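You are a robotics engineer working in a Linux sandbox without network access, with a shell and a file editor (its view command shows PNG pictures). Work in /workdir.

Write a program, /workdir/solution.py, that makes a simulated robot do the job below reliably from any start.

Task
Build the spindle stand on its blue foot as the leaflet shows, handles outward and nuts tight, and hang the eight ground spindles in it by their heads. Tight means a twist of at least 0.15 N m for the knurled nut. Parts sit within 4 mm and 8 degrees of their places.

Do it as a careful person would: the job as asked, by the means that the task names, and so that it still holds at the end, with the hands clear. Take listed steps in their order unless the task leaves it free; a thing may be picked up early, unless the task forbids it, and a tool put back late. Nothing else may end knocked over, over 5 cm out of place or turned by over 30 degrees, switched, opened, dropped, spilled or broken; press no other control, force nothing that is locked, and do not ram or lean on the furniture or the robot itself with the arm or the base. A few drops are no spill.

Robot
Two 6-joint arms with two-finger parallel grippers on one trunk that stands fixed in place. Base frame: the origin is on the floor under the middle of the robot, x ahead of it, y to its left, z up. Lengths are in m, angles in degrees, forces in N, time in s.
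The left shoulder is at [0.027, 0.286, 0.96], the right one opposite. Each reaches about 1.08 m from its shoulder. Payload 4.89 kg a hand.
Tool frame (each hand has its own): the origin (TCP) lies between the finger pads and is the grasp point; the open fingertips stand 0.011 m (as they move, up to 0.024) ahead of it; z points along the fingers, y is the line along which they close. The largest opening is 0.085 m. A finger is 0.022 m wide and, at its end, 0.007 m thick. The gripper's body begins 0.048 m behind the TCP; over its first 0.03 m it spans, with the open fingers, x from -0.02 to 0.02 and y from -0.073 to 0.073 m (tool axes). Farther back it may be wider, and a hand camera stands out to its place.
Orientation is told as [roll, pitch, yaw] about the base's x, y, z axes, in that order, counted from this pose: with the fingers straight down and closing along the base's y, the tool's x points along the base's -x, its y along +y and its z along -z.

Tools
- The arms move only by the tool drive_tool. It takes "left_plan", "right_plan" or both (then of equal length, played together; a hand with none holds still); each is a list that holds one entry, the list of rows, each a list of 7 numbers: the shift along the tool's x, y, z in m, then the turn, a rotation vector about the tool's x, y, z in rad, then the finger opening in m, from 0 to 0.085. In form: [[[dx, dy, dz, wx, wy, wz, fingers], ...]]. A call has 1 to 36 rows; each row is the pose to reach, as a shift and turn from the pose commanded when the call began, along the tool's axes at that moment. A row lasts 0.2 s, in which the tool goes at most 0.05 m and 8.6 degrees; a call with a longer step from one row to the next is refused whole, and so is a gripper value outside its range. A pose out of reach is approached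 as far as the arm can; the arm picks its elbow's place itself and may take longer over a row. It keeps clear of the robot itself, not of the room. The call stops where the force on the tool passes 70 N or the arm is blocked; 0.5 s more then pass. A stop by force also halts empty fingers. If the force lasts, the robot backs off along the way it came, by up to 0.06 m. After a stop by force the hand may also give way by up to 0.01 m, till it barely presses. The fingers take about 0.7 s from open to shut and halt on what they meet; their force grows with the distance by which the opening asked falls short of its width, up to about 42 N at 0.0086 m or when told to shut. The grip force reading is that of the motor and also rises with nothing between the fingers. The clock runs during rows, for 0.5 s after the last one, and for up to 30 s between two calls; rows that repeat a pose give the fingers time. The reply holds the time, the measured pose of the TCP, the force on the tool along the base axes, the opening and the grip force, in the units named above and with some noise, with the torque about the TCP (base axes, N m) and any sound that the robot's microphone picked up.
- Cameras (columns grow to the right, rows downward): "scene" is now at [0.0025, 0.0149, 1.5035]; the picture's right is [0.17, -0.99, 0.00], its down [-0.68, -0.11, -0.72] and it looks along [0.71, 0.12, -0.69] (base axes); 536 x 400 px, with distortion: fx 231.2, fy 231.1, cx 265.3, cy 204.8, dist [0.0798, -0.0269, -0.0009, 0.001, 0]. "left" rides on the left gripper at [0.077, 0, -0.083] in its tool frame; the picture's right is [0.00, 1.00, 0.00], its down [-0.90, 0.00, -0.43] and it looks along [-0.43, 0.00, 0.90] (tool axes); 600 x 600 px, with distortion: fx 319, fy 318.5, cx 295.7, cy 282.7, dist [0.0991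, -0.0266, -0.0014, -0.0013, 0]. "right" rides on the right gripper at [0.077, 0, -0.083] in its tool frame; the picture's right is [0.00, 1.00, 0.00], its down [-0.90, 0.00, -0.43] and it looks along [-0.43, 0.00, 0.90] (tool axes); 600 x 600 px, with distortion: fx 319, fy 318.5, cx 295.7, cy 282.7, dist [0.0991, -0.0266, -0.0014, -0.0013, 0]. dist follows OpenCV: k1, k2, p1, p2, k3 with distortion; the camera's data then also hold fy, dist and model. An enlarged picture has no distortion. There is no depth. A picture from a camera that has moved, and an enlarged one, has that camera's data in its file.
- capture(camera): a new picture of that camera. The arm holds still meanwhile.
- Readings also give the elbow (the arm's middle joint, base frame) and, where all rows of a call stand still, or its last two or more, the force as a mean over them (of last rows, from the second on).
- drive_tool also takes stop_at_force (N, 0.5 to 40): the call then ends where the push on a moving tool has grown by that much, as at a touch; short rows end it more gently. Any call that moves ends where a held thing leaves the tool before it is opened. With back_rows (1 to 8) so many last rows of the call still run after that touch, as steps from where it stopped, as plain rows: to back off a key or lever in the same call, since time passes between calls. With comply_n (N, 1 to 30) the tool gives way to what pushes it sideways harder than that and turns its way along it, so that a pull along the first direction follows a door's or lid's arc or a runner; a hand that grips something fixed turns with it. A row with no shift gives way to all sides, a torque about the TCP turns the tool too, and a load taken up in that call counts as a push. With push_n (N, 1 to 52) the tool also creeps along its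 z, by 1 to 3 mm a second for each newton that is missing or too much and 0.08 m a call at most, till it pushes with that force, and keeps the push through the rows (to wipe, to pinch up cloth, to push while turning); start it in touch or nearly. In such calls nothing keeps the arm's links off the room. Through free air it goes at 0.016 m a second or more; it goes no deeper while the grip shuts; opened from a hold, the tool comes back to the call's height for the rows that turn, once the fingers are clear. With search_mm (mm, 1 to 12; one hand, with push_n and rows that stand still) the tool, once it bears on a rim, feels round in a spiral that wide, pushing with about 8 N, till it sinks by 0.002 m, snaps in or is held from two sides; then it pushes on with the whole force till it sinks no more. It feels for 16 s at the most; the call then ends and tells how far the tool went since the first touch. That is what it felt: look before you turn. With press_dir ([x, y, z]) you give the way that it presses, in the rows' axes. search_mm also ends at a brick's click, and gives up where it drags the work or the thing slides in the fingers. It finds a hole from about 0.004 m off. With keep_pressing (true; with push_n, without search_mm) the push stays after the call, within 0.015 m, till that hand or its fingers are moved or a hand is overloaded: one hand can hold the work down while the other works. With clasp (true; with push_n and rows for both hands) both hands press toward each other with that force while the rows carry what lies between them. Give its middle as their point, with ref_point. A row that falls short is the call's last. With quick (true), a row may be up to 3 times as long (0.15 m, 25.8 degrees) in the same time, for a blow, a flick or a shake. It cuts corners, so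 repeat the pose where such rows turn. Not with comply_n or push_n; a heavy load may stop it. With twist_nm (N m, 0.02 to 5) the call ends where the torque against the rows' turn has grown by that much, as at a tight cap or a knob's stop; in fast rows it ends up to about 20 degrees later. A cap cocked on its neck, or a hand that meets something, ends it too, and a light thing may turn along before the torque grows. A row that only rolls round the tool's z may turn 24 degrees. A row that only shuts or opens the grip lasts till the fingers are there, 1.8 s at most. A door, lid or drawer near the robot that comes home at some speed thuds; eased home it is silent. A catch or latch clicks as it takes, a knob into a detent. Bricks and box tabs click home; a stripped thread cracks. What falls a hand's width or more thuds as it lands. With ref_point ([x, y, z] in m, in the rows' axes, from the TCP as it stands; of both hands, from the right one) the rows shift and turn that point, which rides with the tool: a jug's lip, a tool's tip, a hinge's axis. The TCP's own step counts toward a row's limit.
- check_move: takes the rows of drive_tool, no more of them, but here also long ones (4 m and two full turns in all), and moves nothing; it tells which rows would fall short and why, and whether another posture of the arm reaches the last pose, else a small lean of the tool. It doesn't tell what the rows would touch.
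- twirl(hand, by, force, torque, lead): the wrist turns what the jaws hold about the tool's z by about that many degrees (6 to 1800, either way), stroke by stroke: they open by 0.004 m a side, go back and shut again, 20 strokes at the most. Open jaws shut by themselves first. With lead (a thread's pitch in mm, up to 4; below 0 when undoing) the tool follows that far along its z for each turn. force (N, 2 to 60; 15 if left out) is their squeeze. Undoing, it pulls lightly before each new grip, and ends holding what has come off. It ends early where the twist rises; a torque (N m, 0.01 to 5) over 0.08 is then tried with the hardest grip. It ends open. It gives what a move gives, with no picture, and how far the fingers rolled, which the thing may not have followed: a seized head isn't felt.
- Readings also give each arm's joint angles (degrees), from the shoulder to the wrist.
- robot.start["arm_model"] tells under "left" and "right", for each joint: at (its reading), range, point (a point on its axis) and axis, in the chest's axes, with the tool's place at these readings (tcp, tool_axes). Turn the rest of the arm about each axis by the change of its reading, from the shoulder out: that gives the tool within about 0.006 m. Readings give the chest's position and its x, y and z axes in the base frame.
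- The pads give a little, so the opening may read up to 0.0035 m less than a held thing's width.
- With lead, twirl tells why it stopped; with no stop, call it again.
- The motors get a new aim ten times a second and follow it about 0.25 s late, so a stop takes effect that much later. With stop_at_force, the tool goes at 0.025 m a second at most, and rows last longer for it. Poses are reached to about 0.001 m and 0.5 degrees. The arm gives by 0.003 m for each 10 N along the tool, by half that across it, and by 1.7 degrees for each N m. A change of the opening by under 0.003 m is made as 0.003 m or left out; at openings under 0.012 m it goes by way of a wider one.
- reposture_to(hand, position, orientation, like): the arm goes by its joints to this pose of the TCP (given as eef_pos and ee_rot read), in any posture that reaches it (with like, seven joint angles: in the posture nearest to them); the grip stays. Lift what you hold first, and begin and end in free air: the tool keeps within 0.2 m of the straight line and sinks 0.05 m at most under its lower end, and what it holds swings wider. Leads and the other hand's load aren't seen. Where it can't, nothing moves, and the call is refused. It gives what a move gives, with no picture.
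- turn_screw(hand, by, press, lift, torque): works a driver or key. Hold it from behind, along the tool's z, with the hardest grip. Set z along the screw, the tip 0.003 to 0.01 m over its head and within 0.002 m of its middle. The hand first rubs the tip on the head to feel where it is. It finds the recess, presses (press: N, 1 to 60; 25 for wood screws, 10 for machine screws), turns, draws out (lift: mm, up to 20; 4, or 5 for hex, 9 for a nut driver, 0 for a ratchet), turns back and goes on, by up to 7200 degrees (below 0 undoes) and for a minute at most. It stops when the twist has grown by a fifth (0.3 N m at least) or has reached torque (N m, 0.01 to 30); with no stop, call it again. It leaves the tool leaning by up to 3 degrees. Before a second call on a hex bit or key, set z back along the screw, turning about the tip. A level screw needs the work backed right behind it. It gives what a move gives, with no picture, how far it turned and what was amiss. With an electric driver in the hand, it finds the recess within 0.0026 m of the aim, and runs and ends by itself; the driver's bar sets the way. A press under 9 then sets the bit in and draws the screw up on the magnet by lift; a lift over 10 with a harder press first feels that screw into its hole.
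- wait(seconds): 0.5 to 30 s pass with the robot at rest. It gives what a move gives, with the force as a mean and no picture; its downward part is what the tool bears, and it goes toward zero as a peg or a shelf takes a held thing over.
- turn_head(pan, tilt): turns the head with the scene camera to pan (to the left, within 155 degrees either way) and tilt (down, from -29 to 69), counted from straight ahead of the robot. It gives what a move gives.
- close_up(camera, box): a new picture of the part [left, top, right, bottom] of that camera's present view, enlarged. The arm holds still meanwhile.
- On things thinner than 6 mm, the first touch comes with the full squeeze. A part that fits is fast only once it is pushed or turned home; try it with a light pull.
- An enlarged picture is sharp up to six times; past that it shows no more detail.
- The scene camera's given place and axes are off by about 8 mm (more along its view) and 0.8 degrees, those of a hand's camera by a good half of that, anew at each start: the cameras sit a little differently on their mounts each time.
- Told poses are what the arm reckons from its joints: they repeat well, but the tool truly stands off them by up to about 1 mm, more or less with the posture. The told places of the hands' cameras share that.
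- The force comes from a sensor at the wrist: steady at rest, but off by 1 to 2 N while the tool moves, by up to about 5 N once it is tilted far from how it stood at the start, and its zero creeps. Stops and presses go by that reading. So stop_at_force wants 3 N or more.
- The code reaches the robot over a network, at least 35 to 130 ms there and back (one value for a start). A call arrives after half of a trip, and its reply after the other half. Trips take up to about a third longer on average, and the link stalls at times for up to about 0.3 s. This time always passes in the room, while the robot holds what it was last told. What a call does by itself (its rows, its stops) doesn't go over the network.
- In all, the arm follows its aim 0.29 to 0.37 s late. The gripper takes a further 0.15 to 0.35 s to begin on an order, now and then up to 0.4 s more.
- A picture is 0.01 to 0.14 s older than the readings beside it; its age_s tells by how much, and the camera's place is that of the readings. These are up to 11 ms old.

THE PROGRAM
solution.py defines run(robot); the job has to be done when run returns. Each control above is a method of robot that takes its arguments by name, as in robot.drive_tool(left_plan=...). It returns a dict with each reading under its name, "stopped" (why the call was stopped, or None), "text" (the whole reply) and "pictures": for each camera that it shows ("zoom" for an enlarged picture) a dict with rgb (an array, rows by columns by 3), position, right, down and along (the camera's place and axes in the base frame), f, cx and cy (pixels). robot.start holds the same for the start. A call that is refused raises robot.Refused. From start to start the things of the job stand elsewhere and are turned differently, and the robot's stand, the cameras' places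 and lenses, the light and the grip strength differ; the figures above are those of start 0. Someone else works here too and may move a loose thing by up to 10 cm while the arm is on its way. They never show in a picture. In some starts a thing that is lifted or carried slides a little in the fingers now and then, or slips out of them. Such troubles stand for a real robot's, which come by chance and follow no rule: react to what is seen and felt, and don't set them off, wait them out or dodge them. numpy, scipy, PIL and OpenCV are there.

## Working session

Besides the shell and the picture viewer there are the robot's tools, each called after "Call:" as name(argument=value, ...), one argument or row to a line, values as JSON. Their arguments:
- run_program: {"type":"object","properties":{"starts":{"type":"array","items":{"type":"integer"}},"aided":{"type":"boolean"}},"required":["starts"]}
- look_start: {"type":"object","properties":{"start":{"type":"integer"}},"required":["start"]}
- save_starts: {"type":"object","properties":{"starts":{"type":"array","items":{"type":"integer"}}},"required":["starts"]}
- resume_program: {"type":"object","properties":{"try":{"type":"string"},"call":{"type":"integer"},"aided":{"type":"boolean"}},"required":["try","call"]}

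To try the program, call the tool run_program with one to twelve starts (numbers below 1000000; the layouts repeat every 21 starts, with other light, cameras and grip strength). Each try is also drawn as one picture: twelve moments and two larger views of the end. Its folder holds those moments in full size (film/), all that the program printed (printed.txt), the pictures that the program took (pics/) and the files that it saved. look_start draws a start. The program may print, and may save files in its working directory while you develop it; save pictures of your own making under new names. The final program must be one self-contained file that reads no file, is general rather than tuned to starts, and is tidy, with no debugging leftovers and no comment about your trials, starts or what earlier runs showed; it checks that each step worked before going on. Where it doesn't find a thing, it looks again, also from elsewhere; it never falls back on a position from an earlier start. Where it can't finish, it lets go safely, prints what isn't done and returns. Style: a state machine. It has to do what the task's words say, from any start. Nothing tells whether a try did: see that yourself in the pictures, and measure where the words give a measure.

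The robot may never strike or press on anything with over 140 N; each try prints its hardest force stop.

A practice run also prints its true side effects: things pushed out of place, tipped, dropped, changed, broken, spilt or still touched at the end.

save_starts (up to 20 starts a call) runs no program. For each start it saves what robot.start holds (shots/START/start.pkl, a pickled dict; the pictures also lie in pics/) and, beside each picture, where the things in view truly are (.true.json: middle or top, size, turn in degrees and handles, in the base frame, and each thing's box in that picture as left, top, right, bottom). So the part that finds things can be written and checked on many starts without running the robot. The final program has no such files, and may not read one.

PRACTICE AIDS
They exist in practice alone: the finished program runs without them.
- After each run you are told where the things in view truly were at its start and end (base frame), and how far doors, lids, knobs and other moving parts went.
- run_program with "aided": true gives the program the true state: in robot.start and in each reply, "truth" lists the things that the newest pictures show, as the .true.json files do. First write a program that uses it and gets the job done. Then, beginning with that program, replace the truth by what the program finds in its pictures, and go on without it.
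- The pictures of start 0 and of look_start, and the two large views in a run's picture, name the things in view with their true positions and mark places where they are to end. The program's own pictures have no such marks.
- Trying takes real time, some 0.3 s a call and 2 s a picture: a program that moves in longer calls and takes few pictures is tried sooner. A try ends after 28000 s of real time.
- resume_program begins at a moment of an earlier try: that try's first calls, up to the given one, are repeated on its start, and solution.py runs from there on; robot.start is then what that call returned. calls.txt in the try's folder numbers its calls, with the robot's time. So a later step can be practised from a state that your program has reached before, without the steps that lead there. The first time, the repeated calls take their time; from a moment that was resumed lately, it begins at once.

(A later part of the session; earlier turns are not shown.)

```bash
cd /workdir; cat src/10_base.py src/20_view.py src/30_arm.py
```

```text
"""Builds the spindle stand on its blue foot and hangs the eight spindles in it.

A state machine (class Job) takes the leaflet's steps in order: foot, legs, plate,
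handles, nuts, spindles.  Parts are found by colour and shape, and then measured by
fitting their edges in the pictures of the hand cameras, which calibrate themselves
on the foot first.  Lengths are in m, angles in degrees, unless said otherwise.
"""
from copy import copy
from enum import Enum, auto
from itertools import islice, product

import cv2
import numpy as np
from scipy.ndimage import gaussian_filter1d
from scipy.spatial.distance import cdist
from scipy.spatial.transform import Rotation

# ---------------------------------------------------------------- geometry

X, Y, Z = np.eye(3)
FINGERS_DOWN = np.diag([-1.0, 1.0, -1.0])


def unit(v):
    v = np.asarray(v, float)
    return v / (np.linalg.norm(v, axis=-1, keepdims=True) + 1e-12)


def norm(v):
    return float(np.linalg.norm(v))


def rotation(vector):
    """The matrix of a rotation vector (rad)."""
    return cv2.Rodrigues(np.asarray(vector, float))[0]


def rotation_vector(matrix):
    return Rotation.from_matrix(matrix).as_rotvec()


def about(axis, angle):
    return rotation(unit(axis) * np.radians(angle))


def swing(a, b):
    """The rotation vector that takes direction a to direction b by the shortest way."""
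    cross = np.cross(unit(a), unit(b))
    return unit(cross) * np.arctan2(norm(cross), unit(a) @ unit(b))


def angle_between(a, b):
    return np.degrees(norm(swing(a, b)))


def heading(v):
    return np.degrees(np.arctan2(v[1], v[0]))


def wrap(angle, period=360.0):
    return (angle + period / 2) % period - period / 2


def level(v):
    return np.array([v[0], v[1], 0.0])


def at_height(p, z):
    return np.array([p[0], p[1], z])


def first_missing(places, filled):
    return next(place for place in places if place not in filled)


def tool_axes(head=0.0, lean=0.0, roll=0.0):
    """Fingers down, leant forward by `lean`, turned to `head`, rolled about themselves."""
    return about(Z, head) @ about(Y, -lean) @ FINGERS_DOWN @ about(Z, roll)


class Pose:
    """A place and axes."""

    def __init__(self, p, R=None):
        self.p = np.array(p, float)
        self.R = np.eye(3) if R is None else np.array(R, float)

    def __call__(self, points):
        return np.asarray(points, float) @ self.R.T + self.p

    def __matmul__(self, other):
        return Pose(self(other.p), self.R @ other.R)

    def inverse(self):
        return Pose(-self.R.T @ self.p, self.R.T)

    def shifted(self, shift):
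        return Pose(self.p + shift, self.R)

    def turned(self, vector, centre=None):
        centre = self.p if centre is None else centre
        turn = rotation(vector)
        return Pose(centre + turn @ (self.p - centre), turn @ self.R)

    @property
    def yaw(self):
        return heading(self.R[:, 0])

    @property
    def tilt(self):
        return angle_between(self.R[:, 2], Z)


def turn_between(a, b):
    """The angle by which two poses differ."""
    return np.degrees(np.arccos(np.clip(((a.R * b.R).sum() - 1) / 2, -1, 1)))


class Setback(Exception):
    """A step did not work; the state machine looks again and retries."""


# ---------------------------------------------------------------- pictures


class View:
    """A picture with its camera's geometry; `mount` corrects its told pose and `gains` its colours."""

    def __init__(self, picture, mount=np.zeros(6), gains=1.0, tool=None, width=None):
        self.image = (picture["rgb"] * gains).astype(np.float32)
        axes = np.column_stack([picture[name] for name in ("right", "down", "along")])
        self.told = Pose(picture["position"], Rotation.from_matrix(axes).as_matrix())
        self.f, self.fy = picture["f"], picture.get("fy", picture["f"])
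        self.cx, self.cy = picture["cx"], picture["cy"]
        self.dist = np.array(picture.get("dist", np.zeros(5)), float)
        self.tool, self.width = tool, width
        self.correct(mount)
        self.clear = np.ones(self.image.shape[:2], np.uint8)
        for piece in gripper_pieces(width) if tool else []:
            self.hide(tool(piece))

    def correct(self, mount, shift=0.0):
        self.pose = (self.told @ Pose(mount[:3], rotation(mount[3:]))).shifted(shift)

    def project(self, points):
        d = (np.asarray(points) - self.pose.p) @ self.pose.R
        depth = np.maximum(d[..., 2], 1e-3)
        x, y = d[..., 0] / depth, d[..., 1] / depth
        k1, k2, p1, p2, k3 = self.dist
        r = np.minimum(x * x + y * y, 2.0)
        gain = 1 + r * (k1 + r * (k2 + r * k3))
        return np.stack([self.cx + self.f * (x * gain + 2 * p1 * x * y + p2 * (r + 2 * x * x)),
                         self.cy + self.fy * (y * gain + p1 * (r + 2 * y * y) + 2 * p2 * x * y)], -1)

    def ray(self, pixel):
        matrix = np.array([[self.f, 0, self.cx], [0, self.fy, self.cy], [0, 0, 1]])
        flat = cv2.undistortPointsIter(np.array(pixel, float).reshape(-1, 1, 2), matrix, self.dist,
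                                       None, None, (3, 30, 1e-9)).reshape(-1, 2)
        return (np.c_[flat, np.ones(len(flat))] @ self.pose.R.T).reshape(np.shape(pixel)[:-1] + (3,))

    def at_height(self, pixel, z):
        ray = self.ray(pixel)
        return self.pose.p + ray * (z - self.pose.p[2]) / ray[..., 2:]

    def pixels_per_metre(self, point):
        return self.f / max((point - self.pose.p) @ self.pose.R[:, 2], 0.03)

    def covered(self, points):
        """The part of the picture that the convex body with these corners covers."""
        pixels = np.clip(self.project(points), -2e4, 2e4).astype(np.int32)
        return cv2.fillConvexPoly(np.zeros_like(self.clear), cv2.convexHull(pixels), 1) > 0

    def hide(self, points):
        self.clear = self.clear * ~self.covered(points)

    def shows(self, pixels):
        return sample(self.clear, pixels, cv2.INTER_NEAREST) > 0

    def smooth(self, sigma):
        return cv2.GaussianBlur(self.image, (0, 0), max(float(sigma), 0.6))


def gripper_pieces(width):
    """Corner points of convex pieces that enclose the gripper, in the tool's frame."""
    lead, half = fingertip_lead(width), width / 2

    def slab(outline, depth):
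        return np.array([[x, y, z] for y, z in outline for x in (-depth, depth)])

    pieces = [slab([(y, z) for y in (-0.043, 0.043) for z in (-0.06, -0.085)], 0.033)]
    for side in (np.array([1, 1, 1]), np.array([1, -1, 1])):
        pad = [(half - 0.0003, lead + 0.001), (half + 0.009, lead + 0.001),
               (half - 0.0003, lead - 0.039), (half + 0.012, lead - 0.039)]
        back = [(half + 0.004, lead - 0.025), (half + 0.016, lead - 0.025), (half + 0.004, lead - 0.05),
                (half + 0.033, lead - 0.046), (half + 0.031, lead - 0.058)]
        link = [(half + 0.001, lead - 0.039), (half + 0.014, lead - 0.037), (0.005, -0.07), (0.02, -0.08)]
        knuckle = [(half + 0.03, lead - 0.044), (half + 0.01, lead - 0.05), (0.069, -0.07), (0.03, -0.085)]
        pieces += [slab(outline, depth) * side for outline, depth in
                   ((pad, 0.012), (back, 0.012), (link, 0.021), (knuckle, 0.012))]
    return pieces


def sample(image, pixels, how=cv2.INTER_LINEAR):
    """The image's values at an array of pixels; 0 outside."""
    flat = np.reshape(pixels, (-1, 2)).astype(np.float32)
    padded = np.vstack([flat, np.zeros((-len(flat) % 1024, 2), np.float32)]).reshape(-1, 1024, 2)
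    values = cv2.remap(image, padded, None, how, borderMode=cv2.BORDER_CONSTANT)
    return values.reshape((-1,) + image.shape[2:])[:len(flat)].reshape(np.shape(pixels)[:-1] + image.shape[2:])


# ---------------------------------------------------------------- fitting edges


class Edges:
    """Points on a part's edges, each with the edge's direction and a direction across it.

    `sign` is 1 where the picture grows brighter in the across direction, 0 where any change counts.
    """

    def __init__(self, points, along, across, sign=0):
        self.points = np.reshape(points, (-1, 3))
        self.along = np.broadcast_to(along, self.points.shape)
        self.across = np.broadcast_to(across, self.points.shape)
        self.sign = np.broadcast_to(sign, len(self.points))

    def __getitem__(self, keep):
        return Edges(self.points[keep], self.along[keep], self.across[keep], self.sign[keep])

    def placed(self, pose):
        return Edges(pose(self.points), self.along @ pose.R.T, self.across @ pose.R.T, self.sign)


def joined(parts):
    return Edges(*(np.concatenate([getattr(part, name) for part in parts])
                   for name in ("points", "along", "across", "sign")))


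def segment(a, b, across, count, sign=0):
    a, b = np.array(a, float), np.array(b, float)
    share = (np.arange(count)[:, None] + 1.0) / (count + 1)
    return Edges(a + (b - a) * share, unit(b - a), unit(across), sign)


def rectangle(centre, half_x, half_y, count, sign=0):
    sides = [(X * half_x, Y * half_y), (-X * half_x, Y * half_y), (Y * half_y, X * half_x), (-Y * half_y, X * half_x)]
    return joined([segment(centre + out - run, centre + out + run, out, count, sign) for out, run in sides])


def circle(centre, radius, count, sign=0):
    angles = np.arange(count) * 2 * np.pi / count
    out = np.c_[np.cos(angles), np.sin(angles), np.zeros(count)]
    return Edges(centre + radius * out, np.cross(Z, out), out, sign)


def rod_outline(eye, radius, low, high, count, centre=(0, 0, 0)):
    """The two sides of a cylinder along z, as seen from `eye`."""
    towards = level(eye - centre)
    forward = min(radius / max(norm(towards), 1e-6), 0.9)
    sides = [forward * unit(towards) + side * np.sqrt(1 - forward ** 2) * np.cross(Z, unit(towards))
             for side in (-1, 1)]
    return joined([segment(centre + radius * out + low * Z, centre + radius * out + high * Z, out, count)
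                   for out in sides])


def bar_outline(eye, half, low, high, count):
    """The two outer edges of a square bar along z, as seen from `eye`."""
    corners = half * np.array([[1, 1, 0], [1, -1, 0], [-1, 1, 0], [-1, -1, 0]])
    aside = np.cross(Z, unit(level(eye)))
    bearing = unit(corners - level(eye)) @ aside
    return joined([segment(corners[k] + low * Z, corners[k] + high * Z, out, count)
                   for k, out in ((bearing.argmax(), aside), (bearing.argmin(), -aside))])


def contrast(before, after, sign, brightness):
    """The change of colour across edges, as a share of the brightness there."""
    change = (after - before) / (brightness + 12.0)
    return np.where(sign == 0, np.sqrt((change ** 2).mean(-1)), change.mean(-1) * sign)


class Trace:
    """The edges that a picture shows within `reach` of the places where a model expects them."""

    def __init__(self, view, edges, reach, choices):
        self.view = view
        self.pixels = view.project(edges.points)
        along = unit(view.project(edges.points + 1e-4 * edges.along) - self.pixels)
        self.normal = along[:, ::-1] * [-1, 1]
        outward = view.project(edges.points + 1e-4 * edges.across) - self.pixels
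        self.normal *= np.where((outward * self.normal).sum(1) < 0, -1, 1)[:, None]
        self.scale = view.pixels_per_metre(edges.points.mean(0))
        span = max(reach * self.scale, 1.5)
        step = max(0.5, span / 14)
        offsets = step * np.arange(-np.ceil(span / step) - 5, np.ceil(span / step) + 6)
        across = self.pixels[:, None] + self.normal[:, None] * offsets[:, None]
        image = view.smooth(0.6 * step)
        profile = np.mean([sample(image, across + k * max(1, step) * along[:, None]) for k in range(-2, 3)], 0)
        profile = gaussian_filter1d(profile, 1.0, axis=1)
        strength = contrast(profile[:, 2:-6], profile[:, 6:-2], edges.sign[:, None], profile.mean((1, 2), keepdims=True))
        left, middle, right = strength[:, :-2], strength[:, 1:-1], strength[:, 2:]
        peak = (middle >= left) & (middle > right) & (middle > 0.03) & view.shows(across[:, 5:-5])
        peak &= middle > 0.25 * (middle * peak).max(1, keepdims=True)
        fine = offsets[5:-5] + step * 0.5 * (left - right) / np.minimum(left - 2 * middle + right, -1e-9)
        best = np.argsort(-middle * peak, axis=1)[:, :choices]
        self.found = np.where(np.take_along_axis(peak, best, 1), np.take_along_axis(fine, best, 1), np.inf)
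        self.visible = view.shows(across[:, [3, len(offsets) // 2, -4]]).sum(1) >= 2

    def misses(self, points):
        """For each model point, the distance (m) to the nearest edge found for it; inf for none."""
        moved = ((self.view.project(points) - self.pixels) * self.normal).sum(1)
        gaps = moved[:, None] - self.found
        return gaps[np.arange(len(gaps)), np.abs(gaps).argmin(1)] / self.scale


def robust_solve(misses, x, spread):
    """Least squares that shrugs off outliers; `spread` is how far each unknown may be from 0."""
    x, free = x.copy(), np.nonzero(spread)[0]
    for _ in range(5):
        r = misses(x)
        use = np.isfinite(r)
        if use.sum() < 6:
            break
        r = r[use]
        nudges = np.eye(len(x))[free] * spread * 1e-4
        J = np.clip(np.column_stack([(misses(x + nudge)[use] - r) / 1e-4 for nudge in nudges]), -1, 1)
        sigma = max(1.5 * np.median(np.abs(r)), 5e-5)
        weight = 1 / (1 + (r / (2 * sigma)) ** 2) ** 2 / (3 * sigma) ** 2
        curvature = J.T @ (J * weight[:, None]) + np.eye(len(free))
        x[free] -= spread[free] * np.linalg.solve(curvature, J.T @ (weight * r) + x[free] / spread[free])
    return x


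def leeway(x=0.0, y=0.0, z=0.0, roll=0.0, pitch=0.0, yaw=0.0):
    """How far a pose may be off, along and about its own axes."""
    return np.r_[x, y, z, np.radians([roll, pitch, yaw])]


def displaced(pose, x):
    return pose @ Pose(x[:3], rotation(x[3:6]))


def seen_from(view, shape, pose):
    return shape(pose.inverse()(view.pose.p))


def agreement(views, shape, pose, within=0.0005):
    """The share of a shape's visible edge points that the pictures bear out."""
    hits = total = count = 0
    for view in views:
        edges = seen_from(view, shape, pose).placed(pose)
        trace = Trace(view, edges, 2 * within, 3)
        near = np.abs(trace.misses(edges.points)) < max(within, 0.7 / trace.scale)
        hits, total, count = hits + (near & trace.visible).sum(), total + trace.visible.sum(), count + len(near)
    return hits / max(total, 0.3 * count)


def refine(views, shape, pose, spread, reaches=(0.002, 0.0012, 0.0008)):
    """Fit a shape's edges to the pictures, starting from a pose that is off by about `spread`."""
    x = np.zeros(6)
    for stage, reach in enumerate(reaches):
        now = displaced(pose, x)
        models = [seen_from(view, shape, now) for view in views]
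        traces = [Trace(view, model.placed(now), reach, 3 if stage else 1) for view, model in zip(views, models)]
        x = robust_solve(lambda x: np.concatenate([trace.misses(displaced(pose, x)(model.points))
< truncated lines 364-483 >
...ectedComponentsWithStats(cv2.dilate(mask, np.ones((bridge, bridge))))
    large = [k for k in range(1, len(stats)) if (mask[labels == k] > 0).sum() > 500]
    best = min(large, key=lambda k: -stats[k, 4] if near is None else norm(middles[k] - view.project(near)), default=None)
    return None if best is None else (labels == best) & (mask > 0)


class Plan:
    """A square piece of a level plane, seen from above; rows run along x and columns along y."""

    def __init__(self, centre, half, cell):
        self.cell = cell
        run = np.arange(-round(half / cell), round(half / cell) + 1) * cell
        self.points = centre + run[:, None, None] * X + run[None, :, None] * Y

    def colours(self, view):
        """The colour of each cell in a picture, and whether the picture shows that cell."""
        pixels = view.project(self.points)
        middle = self.points[len(self.points) // 2, len(self.points) // 2]
        image = view.smooth(0.3 * self.cell * view.pixels_per_metre(middle))
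        ahead = (self.points - view.pose.p) @ view.pose.R[:, 2] > 0.03
        return sample(image, pixels), view.shows(pixels) & ahead

    def votes(self, views, test):
        """From 1 where the pictures show the colour to -1 where they do not; 0 where none shows."""
        total = shown = 0.0
        for view in views:
            colours, seen = self.colours(view)
            total, shown = total + seen * (2.0 * test(colours) - 1), shown + seen
        return (total / np.maximum(shown, 1)).astype(np.float32)

    def stencil(self, boxes, yaw, margin=0.0):
        """A mask of boxes (x, y, half length, half width), turned by yaw, on this plan's grid."""
        radius = max(np.hypot(abs(x) + a + margin, abs(y) + b + margin) for x, y, a, b in boxes)
        local = Plan(np.zeros(3), radius, self.cell).points @ about(Z, yaw)
        return np.any([(np.abs(local[..., 0] - x) <= a + margin) & (np.abs(local[..., 1] - y) <= b + margin)
                       for x, y, a, b in boxes], axis=0).astype(np.float32)

    def match(self, votes, boxes, yaws, rim):
        """The pose at which the boxes hold the colour and a rim round them does not, and its score."""
        best = (-np.inf, None)
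        for yaw in yaws:
            outer, inner = self.stencil(boxes, yaw, rim), self.stencil(boxes, yaw)
            inner = np.pad(inner, (len(outer) - len(inner)) // 2)
            kernel = 0.6 * inner / inner.sum() - 0.4 * (outer - inner) / (outer - inner).sum()
            score = cv2.filter2D(votes, -1, kernel, borderType=cv2.BORDER_CONSTANT)
            cell = np.unravel_index(score.argmax(), score.shape)
            if score[cell] > best[0]:
                best = (float(score[cell]), Pose(self.points[cell], about(Z, yaw)))
        return best[1], best[0]

# ---------------------------------------------------------------- arms

ROW_SHIFT, ROW_TURN, MOST_ROWS, RESTING_ROWS = 0.045, 8.0, 36, 2
FULL_OPEN = 0.085
USUAL_BENCH = 0.74
MOVING_JOINTS = [0, 1, 3, 4, 5, 6]
JOINT_MARGINS, WRIST_BEND = np.radians([5, 5, 14, 3, 5, 6]), np.radians([22, 138])
CAMERA, WRIST, LINK_RADIUS = np.array([0.077, 0.0, -0.083]), np.array([0.0, 0.0, -0.242]), 0.055
NO_LOAD = np.zeros((0, 3))


def fingertip_lead(width):
    """How far the fingertips stand ahead of the TCP at this opening."""
    return float(np.interp(width, [0, 0.02, 0.04, 0.06, 0.085], [0.024, 0.0237, 0.0218, 0.0182, 0.011]))


def hand_balls(width):
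    """Centres (tool frame) and radii of points and balls that outline the hand and its camera."""
    half, lead = width / 2, fingertip_lead(width)
    pad = [(half + out, lead - back) for out, backs in ((0, (0, 0.004, 0.008, 0.014, 0.02)), (0.0035, [0]), (0.007, [0]),
                                                        (0.01, [0.003]), (0.013, (0.006, 0.01, 0.014, 0.019, 0.025, 0.038)))
           for back in backs]
    lever = [(half + 0.031, lead - 0.046), ((half + 0.098) / 2, (lead - 0.124) / 2), (0.068, -0.078)]
    link = [(half + 0.008, lead - 0.04), (0.024, -0.048), (0.04, -0.07)]
    points = [(x, side * y, z) for side in (-1, 1)
              for outline, run in ((pad, np.linspace(-0.011, 0.011, 7)), (lever, (-0.012, 0, 0.012)), (link, (-0.02, 0.02)))
              for y, z in outline for x in run]
    points += [(x, y, z) for x, z in ((0.064, -0.088), (0.085, -0.08), (0.097, -0.108), (-0.057, -0.08), (-0.057, -0.125))
               for y in (-0.028, -0.01, 0.01, 0.028)]
    body = [(0, 0, z) for z in np.arange(-0.115, -0.27, -0.025)]
    return np.array(points + body), np.array([0.0] * len(points) + [0.042] * len(body))


def thinned(poses, step):
    """As few of a dense run of poses as the limits of a row allow, without the first."""
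    rows = poses[:1]
    for pose, following in zip(poses[1:], poses[2:]):
        if norm(following.p - rows[-1].p) > step or turn_between(following, rows[-1]) > ROW_TURN:
            rows.append(pose)
    return rows[1:] + poses[-1:]


def told_pose(readings, side):
    turn = Rotation.from_euler("xyz", readings[f"{side}_ee_rot"], degrees=True).as_matrix()
    return Pose(readings[f"{side}_eef_pos"], turn @ FINGERS_DOWN)


class Link:
    """The calls to the robot; keeps the newest of every reading."""

    def __init__(self, robot):
        self.robot = robot
        self.readings = dict(robot.start)

    def call(self, name, **arguments):
        try:
            reply = getattr(self.robot, name)(**arguments)
        except self.robot.Refused as refusal:
            raise Setback(f"{name} was refused: {refusal}")
        self.readings.update(reply)
        return reply


class Arm:
    """One arm: its kinematics, its moves and its camera."""

    def __init__(self, link, side):
        self.link, self.side = link, side
        model = link.robot.start["arm_model"][side]
        chest = np.array(link.robot.start["chest position"])
        self.q0 = np.radians(model["at"])[MOVING_JOINTS]
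        self.limits = np.radians(model["range"])[MOVING_JOINTS]
        self.easy = self.limits + np.outer(JOINT_MARGINS, [1, -1])
        self.easy[4] = WRIST_BEND
        self.points = np.array(model["point"])[MOVING_JOINTS] + chest
        self.axes = unit(np.array(model["axis"])[MOVING_JOINTS])
        self.tool0 = Pose(np.array(model["tcp"]) + chest,
                          Rotation.from_matrix(np.array(model["tool_axes"]).T).as_matrix())
        self.base = level(self.points[0])
        self.opening, self.load = FULL_OPEN, NO_LOAD
        self.mount = np.zeros(6)
        self.gains = np.ones(3)
        self.top = USUAL_BENCH
        self.failed_grasps, self.last_grasp = [], None

    def reading(self, name):
        return np.array(self.link.readings[f"{self.side}_{name}"], float)

    @property
    def pose(self):
        return told_pose(self.link.readings, self.side)

    @property
    def joints(self):
        return np.radians(self.reading("joint angles"))[MOVING_JOINTS]

    @property
    def width(self):
        return float(self.reading("width"))

    def forward(self, q):
        """The tool's pose, and a point and the axis of each joint, at joint angles q."""
        frame, points, axes = Pose(np.zeros(3)), [], []
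        for point, axis, change in zip(self.points, self.axes, q - self.q0):
            points.append(frame(point))
            axes.append(frame.R @ axis)
            turn = rotation(axis * change)
            frame = frame @ Pose(point - turn @ point, turn)
        return frame @ self.tool0, np.array(points), np.array(axes)

    def solve(self, goal, q):
        """Joint angles for a pose, followed on from q; None if it is out of reach."""
        q = q.copy()
        for _ in range(60):
            tool, points, axes = self.forward(q)
            error = np.r_[goal.p - tool.p, 0.3 * cv2.Rodrigues(goal.R @ tool.R.T)[0].ravel()]
            if norm(error) < 2e-4:
                return q
            J = np.vstack([np.cross(axes, tool.p - points).T, 0.3 * axes.T])
            step = np.linalg.solve(J.T @ J + 1e-5 * np.eye(6), J.T @ error)
            q += step * min(1.0, 0.35 / np.abs(step).max())
            q[2] = max(q[2], self.limits[2, 0])
        return None

    def strain(self, q):
        """How far joint angles lie outside the range in which the arm moves freely."""
        return max(0.0, (self.easy[:, 0] - q).max(), (q - self.easy[:, 1]).max())

    def posture(self, goal):
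        """Joint angles that reach a pose without strain, or None."""
        start = self.tool0.turned(swing(self.tool0.R[:, 2], goal.R[:, 2]))
        q = self.solve(Pose(goal.p, start.R), self.q0)
        q = None if q is None else self.solve(goal, q)
        if q is None:
            return None
        q[5] = wrap(q[5], 2 * np.pi)
        return None if self.strain(q) else q

    def links(self, q):
        """Points along the arm from its elbow to its wrist."""
        tool, points, _ = self.forward(q)
        ends = [*points[2:5], tool(WRIST)]
        return np.vstack([np.linspace(a, b, count, endpoint=False) for a, b, count in zip(ends, ends[1:], (8, 3, 3))])

    def balls(self, postures):
        """For each posture, the centres of balls that outline the arm, its hand and its load; and their radii."""
        hand, radii = hand_balls(self.opening or self.width)
        centres = np.array([np.vstack([self.forward(q)[0](np.vstack([hand, self.load])), self.links(q)]) for q in postures])
        radii = np.r_[radii, np.full(len(self.load), 0.006)]
        return centres, np.r_[radii, np.full(centres.shape[1] - len(radii), LINK_RADIUS)]

    def reaches(self, *goals):
        return all(self.posture(goal) is not None for goal in goals)

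    def failed_at(self, grasp):
        """Whether a grasp much like this one has been tried in vain."""
        return any(norm(grasp.p - old.p) < 0.008 and turn_between(grasp, old) < 14 for old in self.failed_grasps)

    def bearing(self, point):
        return heading(point - self.base)

    def plan(self, poses, origin):
        """Poses as the rows of a call, counted from `origin`."""
        back = origin.inverse()
        rows = [[float(v) for v in (*back(pose.p), *rotation_vector(back.R @ pose.R), self.opening)] for pose in poses]
        return {f"{self.side}_plan": [rows]}

    def drive(self, poses, origin=None, **options):
        """Play poses in one call; returns why it was stopped, or None."""
        return self.link.call("drive_tool", **self.plan(poses, origin or self.pose), **options)["stopped"]

    def play(self, poses, checked=False, **options):
        """Play any number of poses, if so wished after the robot's own check; returns why they were stopped."""
        origin = self.pose
        while poses:
            turned = [turn_between(origin, pose) > 165 for pose in poses[:MOST_ROWS]]
            count = turned.index(True) if any(turned) else len(turned)
            if checked:
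                verdict = self.link.call("check_move", **self.plan(poses[:count], origin))["text"]
                if "fall short" in verdict:
                    raise Setback(verdict)
            stopped = self.drive(poses[:count], origin, **options)
            if stopped:
                return stopped
            origin, poses = poses[count - 1], poses[count:]
        return None

    def fly(self, poses):
        """Play poses through free air and come to rest; a stop is a setback."""
        stopped = self.play(poses + poses[-1:] * RESTING_ROWS, checked=len(poses) > 4)
        if stopped:
            raise Setback(f"the {self.side} arm was stopped: {stopped}")
        if norm(self.pose.p - poses[-1].p) > 0.012:
            raise Setback(f"the {self.side} arm fell short of its goal")

    def move(self, goal, step=ROW_SHIFT):
        """Go a short, straight way through free air."""
        start = self.pose
        turn = rotation_vector(goal.R @ start.R.T)
        count = int(max(1, np.ceil(norm(goal.p - start.p) / step), np.ceil(np.degrees(norm(turn)) / ROW_TURN)))
        self.fly([start.turned(turn * t).shifted((goal.p - start.p) * t) for t in np.arange(1, count + 1) / count])

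    def shift(self, shift, step=0.02, **options):
        """Shift the commanded pose; returns whether the call was stopped."""
        origin = self.pose
        count = int(np.clip(np.ceil(norm(shift) / step), 1, MOST_ROWS - 1))
        poses = [origin.shifted(np.asarray(shift) * k / count) for k in range(1, count + 1)]
        return bool(self.drive(poses + poses[-1:], origin, **options))

    def settle(self, goal, point=(0, 0, 0), within=0.0006, along=Z, tries=4):
        """Bring a point that rides with the tool to where the goal puts it, closely across `along`."""
        for _ in range(tries):
            pose = self.pose
            error = goal(point) - pose(point)
            across = error - (error @ along) * along
            if turn_between(goal, pose) > 0.6 or norm(error) > 0.002:
                self.move(goal, step=0.02)
            elif norm(across) > within:
                self.shift(0.7 * across)
            else:
                break

    def feel(self, push, radius):
        """Press down and feel round for a hole."""
        down = [float(v) for v in self.pose.R.T @ -Z]
        self.drive([self.pose] * 2, push_n=push, search_mm=1000 * radius, press_dir=down)

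    def grip(self, opening):
        """Open or shut the fingers in place; returns the width that they come to."""
        self.opening, self.load = opening, NO_LOAD
        self.drive([self.pose])
        return self.width

    def view(self, picture):
        return View(picture, self.mount, self.gains, self.pose, self.width)

    def look(self):
        return self.view(self.link.call("capture", camera=self.side)["pictures"][self.side])

    def camera(self):
        """The geometry of the camera's present view, without taking a picture."""
        first = self.link.robot.start
        moved = self.pose @ told_pose(first, self.side).inverse()
        picture = dict(first["pictures"][self.side])
        picture.update({name: moved.R @ picture[name] for name in ("right", "down", "along")},
                       position=moved(picture["position"]))
        return self.view(picture)

    def look_at(self, points, margin=12):
        """An enlarged picture that shows these points."""
        camera = self.camera()
        pixels = camera.project(np.reshape(points, (-1, 3)))
        low, high = pixels.min(0) - margin, pixels.max(0) + margin
        size = np.array(camera.image.shape[1::-1])
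        side = float(np.clip((high - low).max(), 100, size.min()))
        corner = np.clip((low + high - side) / 2, 0, size - side)
        box = [int(v) for v in (*corner, *(corner + side))]
        return self.view(self.link.call("close_up", camera=self.side, box=box)["pictures"]["zoom"])


def viewpoint(target, distance, axes, slant=12):
    """The tool's pose from which its camera sees a target, `slant` off the fingers' direction."""
    return Pose(target - axes @ (distance * about(Y, -slant) @ Z + CAMERA), axes)
```

```bash
cd /workdir; sed -n 240,365p src/20_view.py
```

```text
        models = [seen_from(view, shape, now) for view in views]
        traces = [Trace(view, model.placed(now), reach, 3 if stage else 1) for view, model in zip(views, models)]
        x = robust_solve(lambda x: np.concatenate([trace.misses(displaced(pose, x)(model.points))
                                                   for trace, model in zip(traces, models)]), x, spread)
    return displaced(pose, x)


def scan(views, shape, pose, reach, turn=0.0, depth=0.0, step=0.0015, axes=(X, Y, Z)):
    """The best place for a shape on a grid: shifted along two of its axes, turned about the third
    and moved by up to `depth` along the first view's line of sight."""
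    def grid(limit, pitch):
        return np.arange(-round(limit / pitch), round(limit / pitch) + 1) * pitch

    first, second, third = (pose.R @ axis for axis in axes)
    runs = [grid(limit, step) for limit in np.broadcast_to(reach, 2)]
    shifts = (runs[0][:, None, None] * first + runs[1][None, :, None] * second).reshape(-1, 3)
    models = [seen_from(view, shape, pose) for view in views]
    images = [view.smooth(0.45 * step * view.pixels_per_metre(pose.p)) for view in views]
    arm = max(np.linalg.norm(np.cross(models[0].points, axes[2]), axis=1).max(), step)
    best = (-1.0, pose)
    for angle, nearer in product(grid(np.radians(turn), step / arm), grid(depth, 3 * step)):
        trial, score = pose.turned(third * angle).shifted(nearer * unit(views[0].pose.p - pose.p)), 0.0
        for view, model, image in zip(views, models, images):
            edges = model.placed(trial)
            places = edges.points + shifts[:, None]
            before, after = (view.project(places + k * 0.7 * step * edges.across) for k in (-1, 1))
            a, b = sample(image, before), sample(image, after)
            strength = np.clip(contrast(a, b, edges.sign, (a + b).mean(-1, keepdims=True) / 2), 0, 0.35)
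            score = score + np.where(view.shows(before) & view.shows(after), strength, 0.04).mean(1)
        if score.max() > best[0]:
            best = (score.max(), trial.shifted(shifts[score.argmax()]))
    return best[1]


# ---------------------------------------------------------------- fitting outlines


def all_directions(count):
    """Directions spread evenly over the sphere, from straight up to straight down."""
    height = 1 - (2 * np.arange(count) + 1) / count
    turn = np.arange(count) * np.pi * (3 - np.sqrt(5))
    return np.c_[np.sqrt(1 - height ** 2)[:, None] * np.c_[np.cos(turn), np.sin(turn)], height]


def touching_planes(view, patch):
    """The planes through the camera that touch a patch of its picture all round, each as a normal and an offset."""
    rays = unit(view.ray(cv2.convexHull(np.argwhere(patch)[:, ::-1].astype(np.float32))[:, 0]))
    sight = unit(rays.mean(0))
    flat = rays / (rays @ sight)[:, None] - sight
    first = unit(np.cross(sight, view.pose.R[:, 0]))
    outward = np.array([about(sight, angle) @ first for angle in range(0, 360, 12)])
    normals = unit(outward - (flat @ outward.T).max(0)[:, None] * sight)
    return np.c_[normals, normals @ view.pose.p]


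def fit_between(planes, reaches, tolerance):
    """For each attitude of a body, given as its reach along each plane's normal: its best place and the misfit."""
    normals, aims = planes[:, :3], planes[:, 3] - reaches
    weights = np.ones_like(aims)
    for _ in range(6):
        middles = np.linalg.solve(np.einsum("kn,ni,nj->kij", weights, normals, normals, optimize=True),
                                  ((weights * aims) @ normals)[..., None])[..., 0]
        misses = middles @ normals.T - aims
        weights = 1 / (1 + (misses / tolerance) ** 2)
    return middles, np.minimum(np.abs(misses), 2.5 * tolerance).mean(1)


def fit_patches(views, patches, corners):
    """The pose, z not downward, at which a body with these corners fills a patch in each picture; or None."""
    outlines = [touching_planes(view, patch) for view, patch in zip(views, patches) if patch is not None]
    if len(outlines) < 2:
        return None
    planes = np.vstack(outlines)
    ups = Rotation.from_rotvec([swing(Z, up) for up in all_directions(400)[:200]]).as_matrix()
    trials = (ups[:, None] @ np.array([about(Z, yaw) for yaw in range(0, 360, 8)])).reshape(-1, 3, 3)
    chance = np.random.default_rng(0)
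    for spread in (5, 3, 2, 1, 0.5, 0.3):
        reaches = np.max([trials @ corner @ planes[:, :3].T for corner in corners], axis=0)
        middles, misfits = fit_between(planes, reaches, 0.0006 * max(spread, 1.5))
        best = Pose(middles[misfits.argmin()], trials[misfits.argmin()])
        nudges = Rotation.from_rotvec(np.radians(spread) * chance.normal(size=(60, 3))).as_matrix()
        trials = (nudges[:, None] @ trials[np.argsort(misfits)[:8]]).reshape(-1, 3, 3)
    return best


# ---------------------------------------------------------------- colours and maps


def tints(rgb):
    """Red and blue against green (logarithms), and the brightness."""
    rgb = rgb.astype(np.float32) + 4
    return np.log(rgb[..., 0] / rgb[..., 1]), np.log(rgb[..., 2] / rgb[..., 1]), rgb.mean(-1)


def is_blue(rgb):
    red, blue, _ = tints(rgb)
    return (red < -0.25) & (blue > 0.15)


def is_green(rgb):
    red, blue, _ = tints(rgb)
    return (red < -0.3) & (blue < -0.1)


def is_yellow(rgb):
    red, blue, _ = tints(rgb)
    return (blue < -0.5) & (blue + 1.2 * red < -0.36) & (red > -0.12)


def is_brass(rgb):
    red, blue, _ = tints(rgb)
    return (blue < -0.75) & (blue + 0.8 * red < -0.55)


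def is_wood(rgb):
    red, blue, _ = tints(rgb)
    return (red > 0.11) & (red - blue > 0.45) & ~is_yellow(rgb)


def patch_of(view, test, bridge=1, near=None):
    """The largest patch of a colour in a picture, or that nearest to a place; gaps of `bridge` pixels don't part it."""
    mask = cv2.morphologyEx((test(view.smooth(1)) & (view.clear > 0)).astype(np.uint8), cv2.MORPH_OPEN, np.ones((3, 3)))
    _, labels, stats, middles = cv2.connectedComponentsWithStats(cv2.dilate(mask, np.ones((bridge, bridge))))
    large = [k for k in range(1, len(stats)) if (mask[labels == k] > 0).sum() > 500]
    best = min(large, key=lambda k: -stats[k, 4] if near is None else norm(middles[k] - view.project(near)), default=None)
    return None if best is None else (labels == best) & (mask > 0)
```

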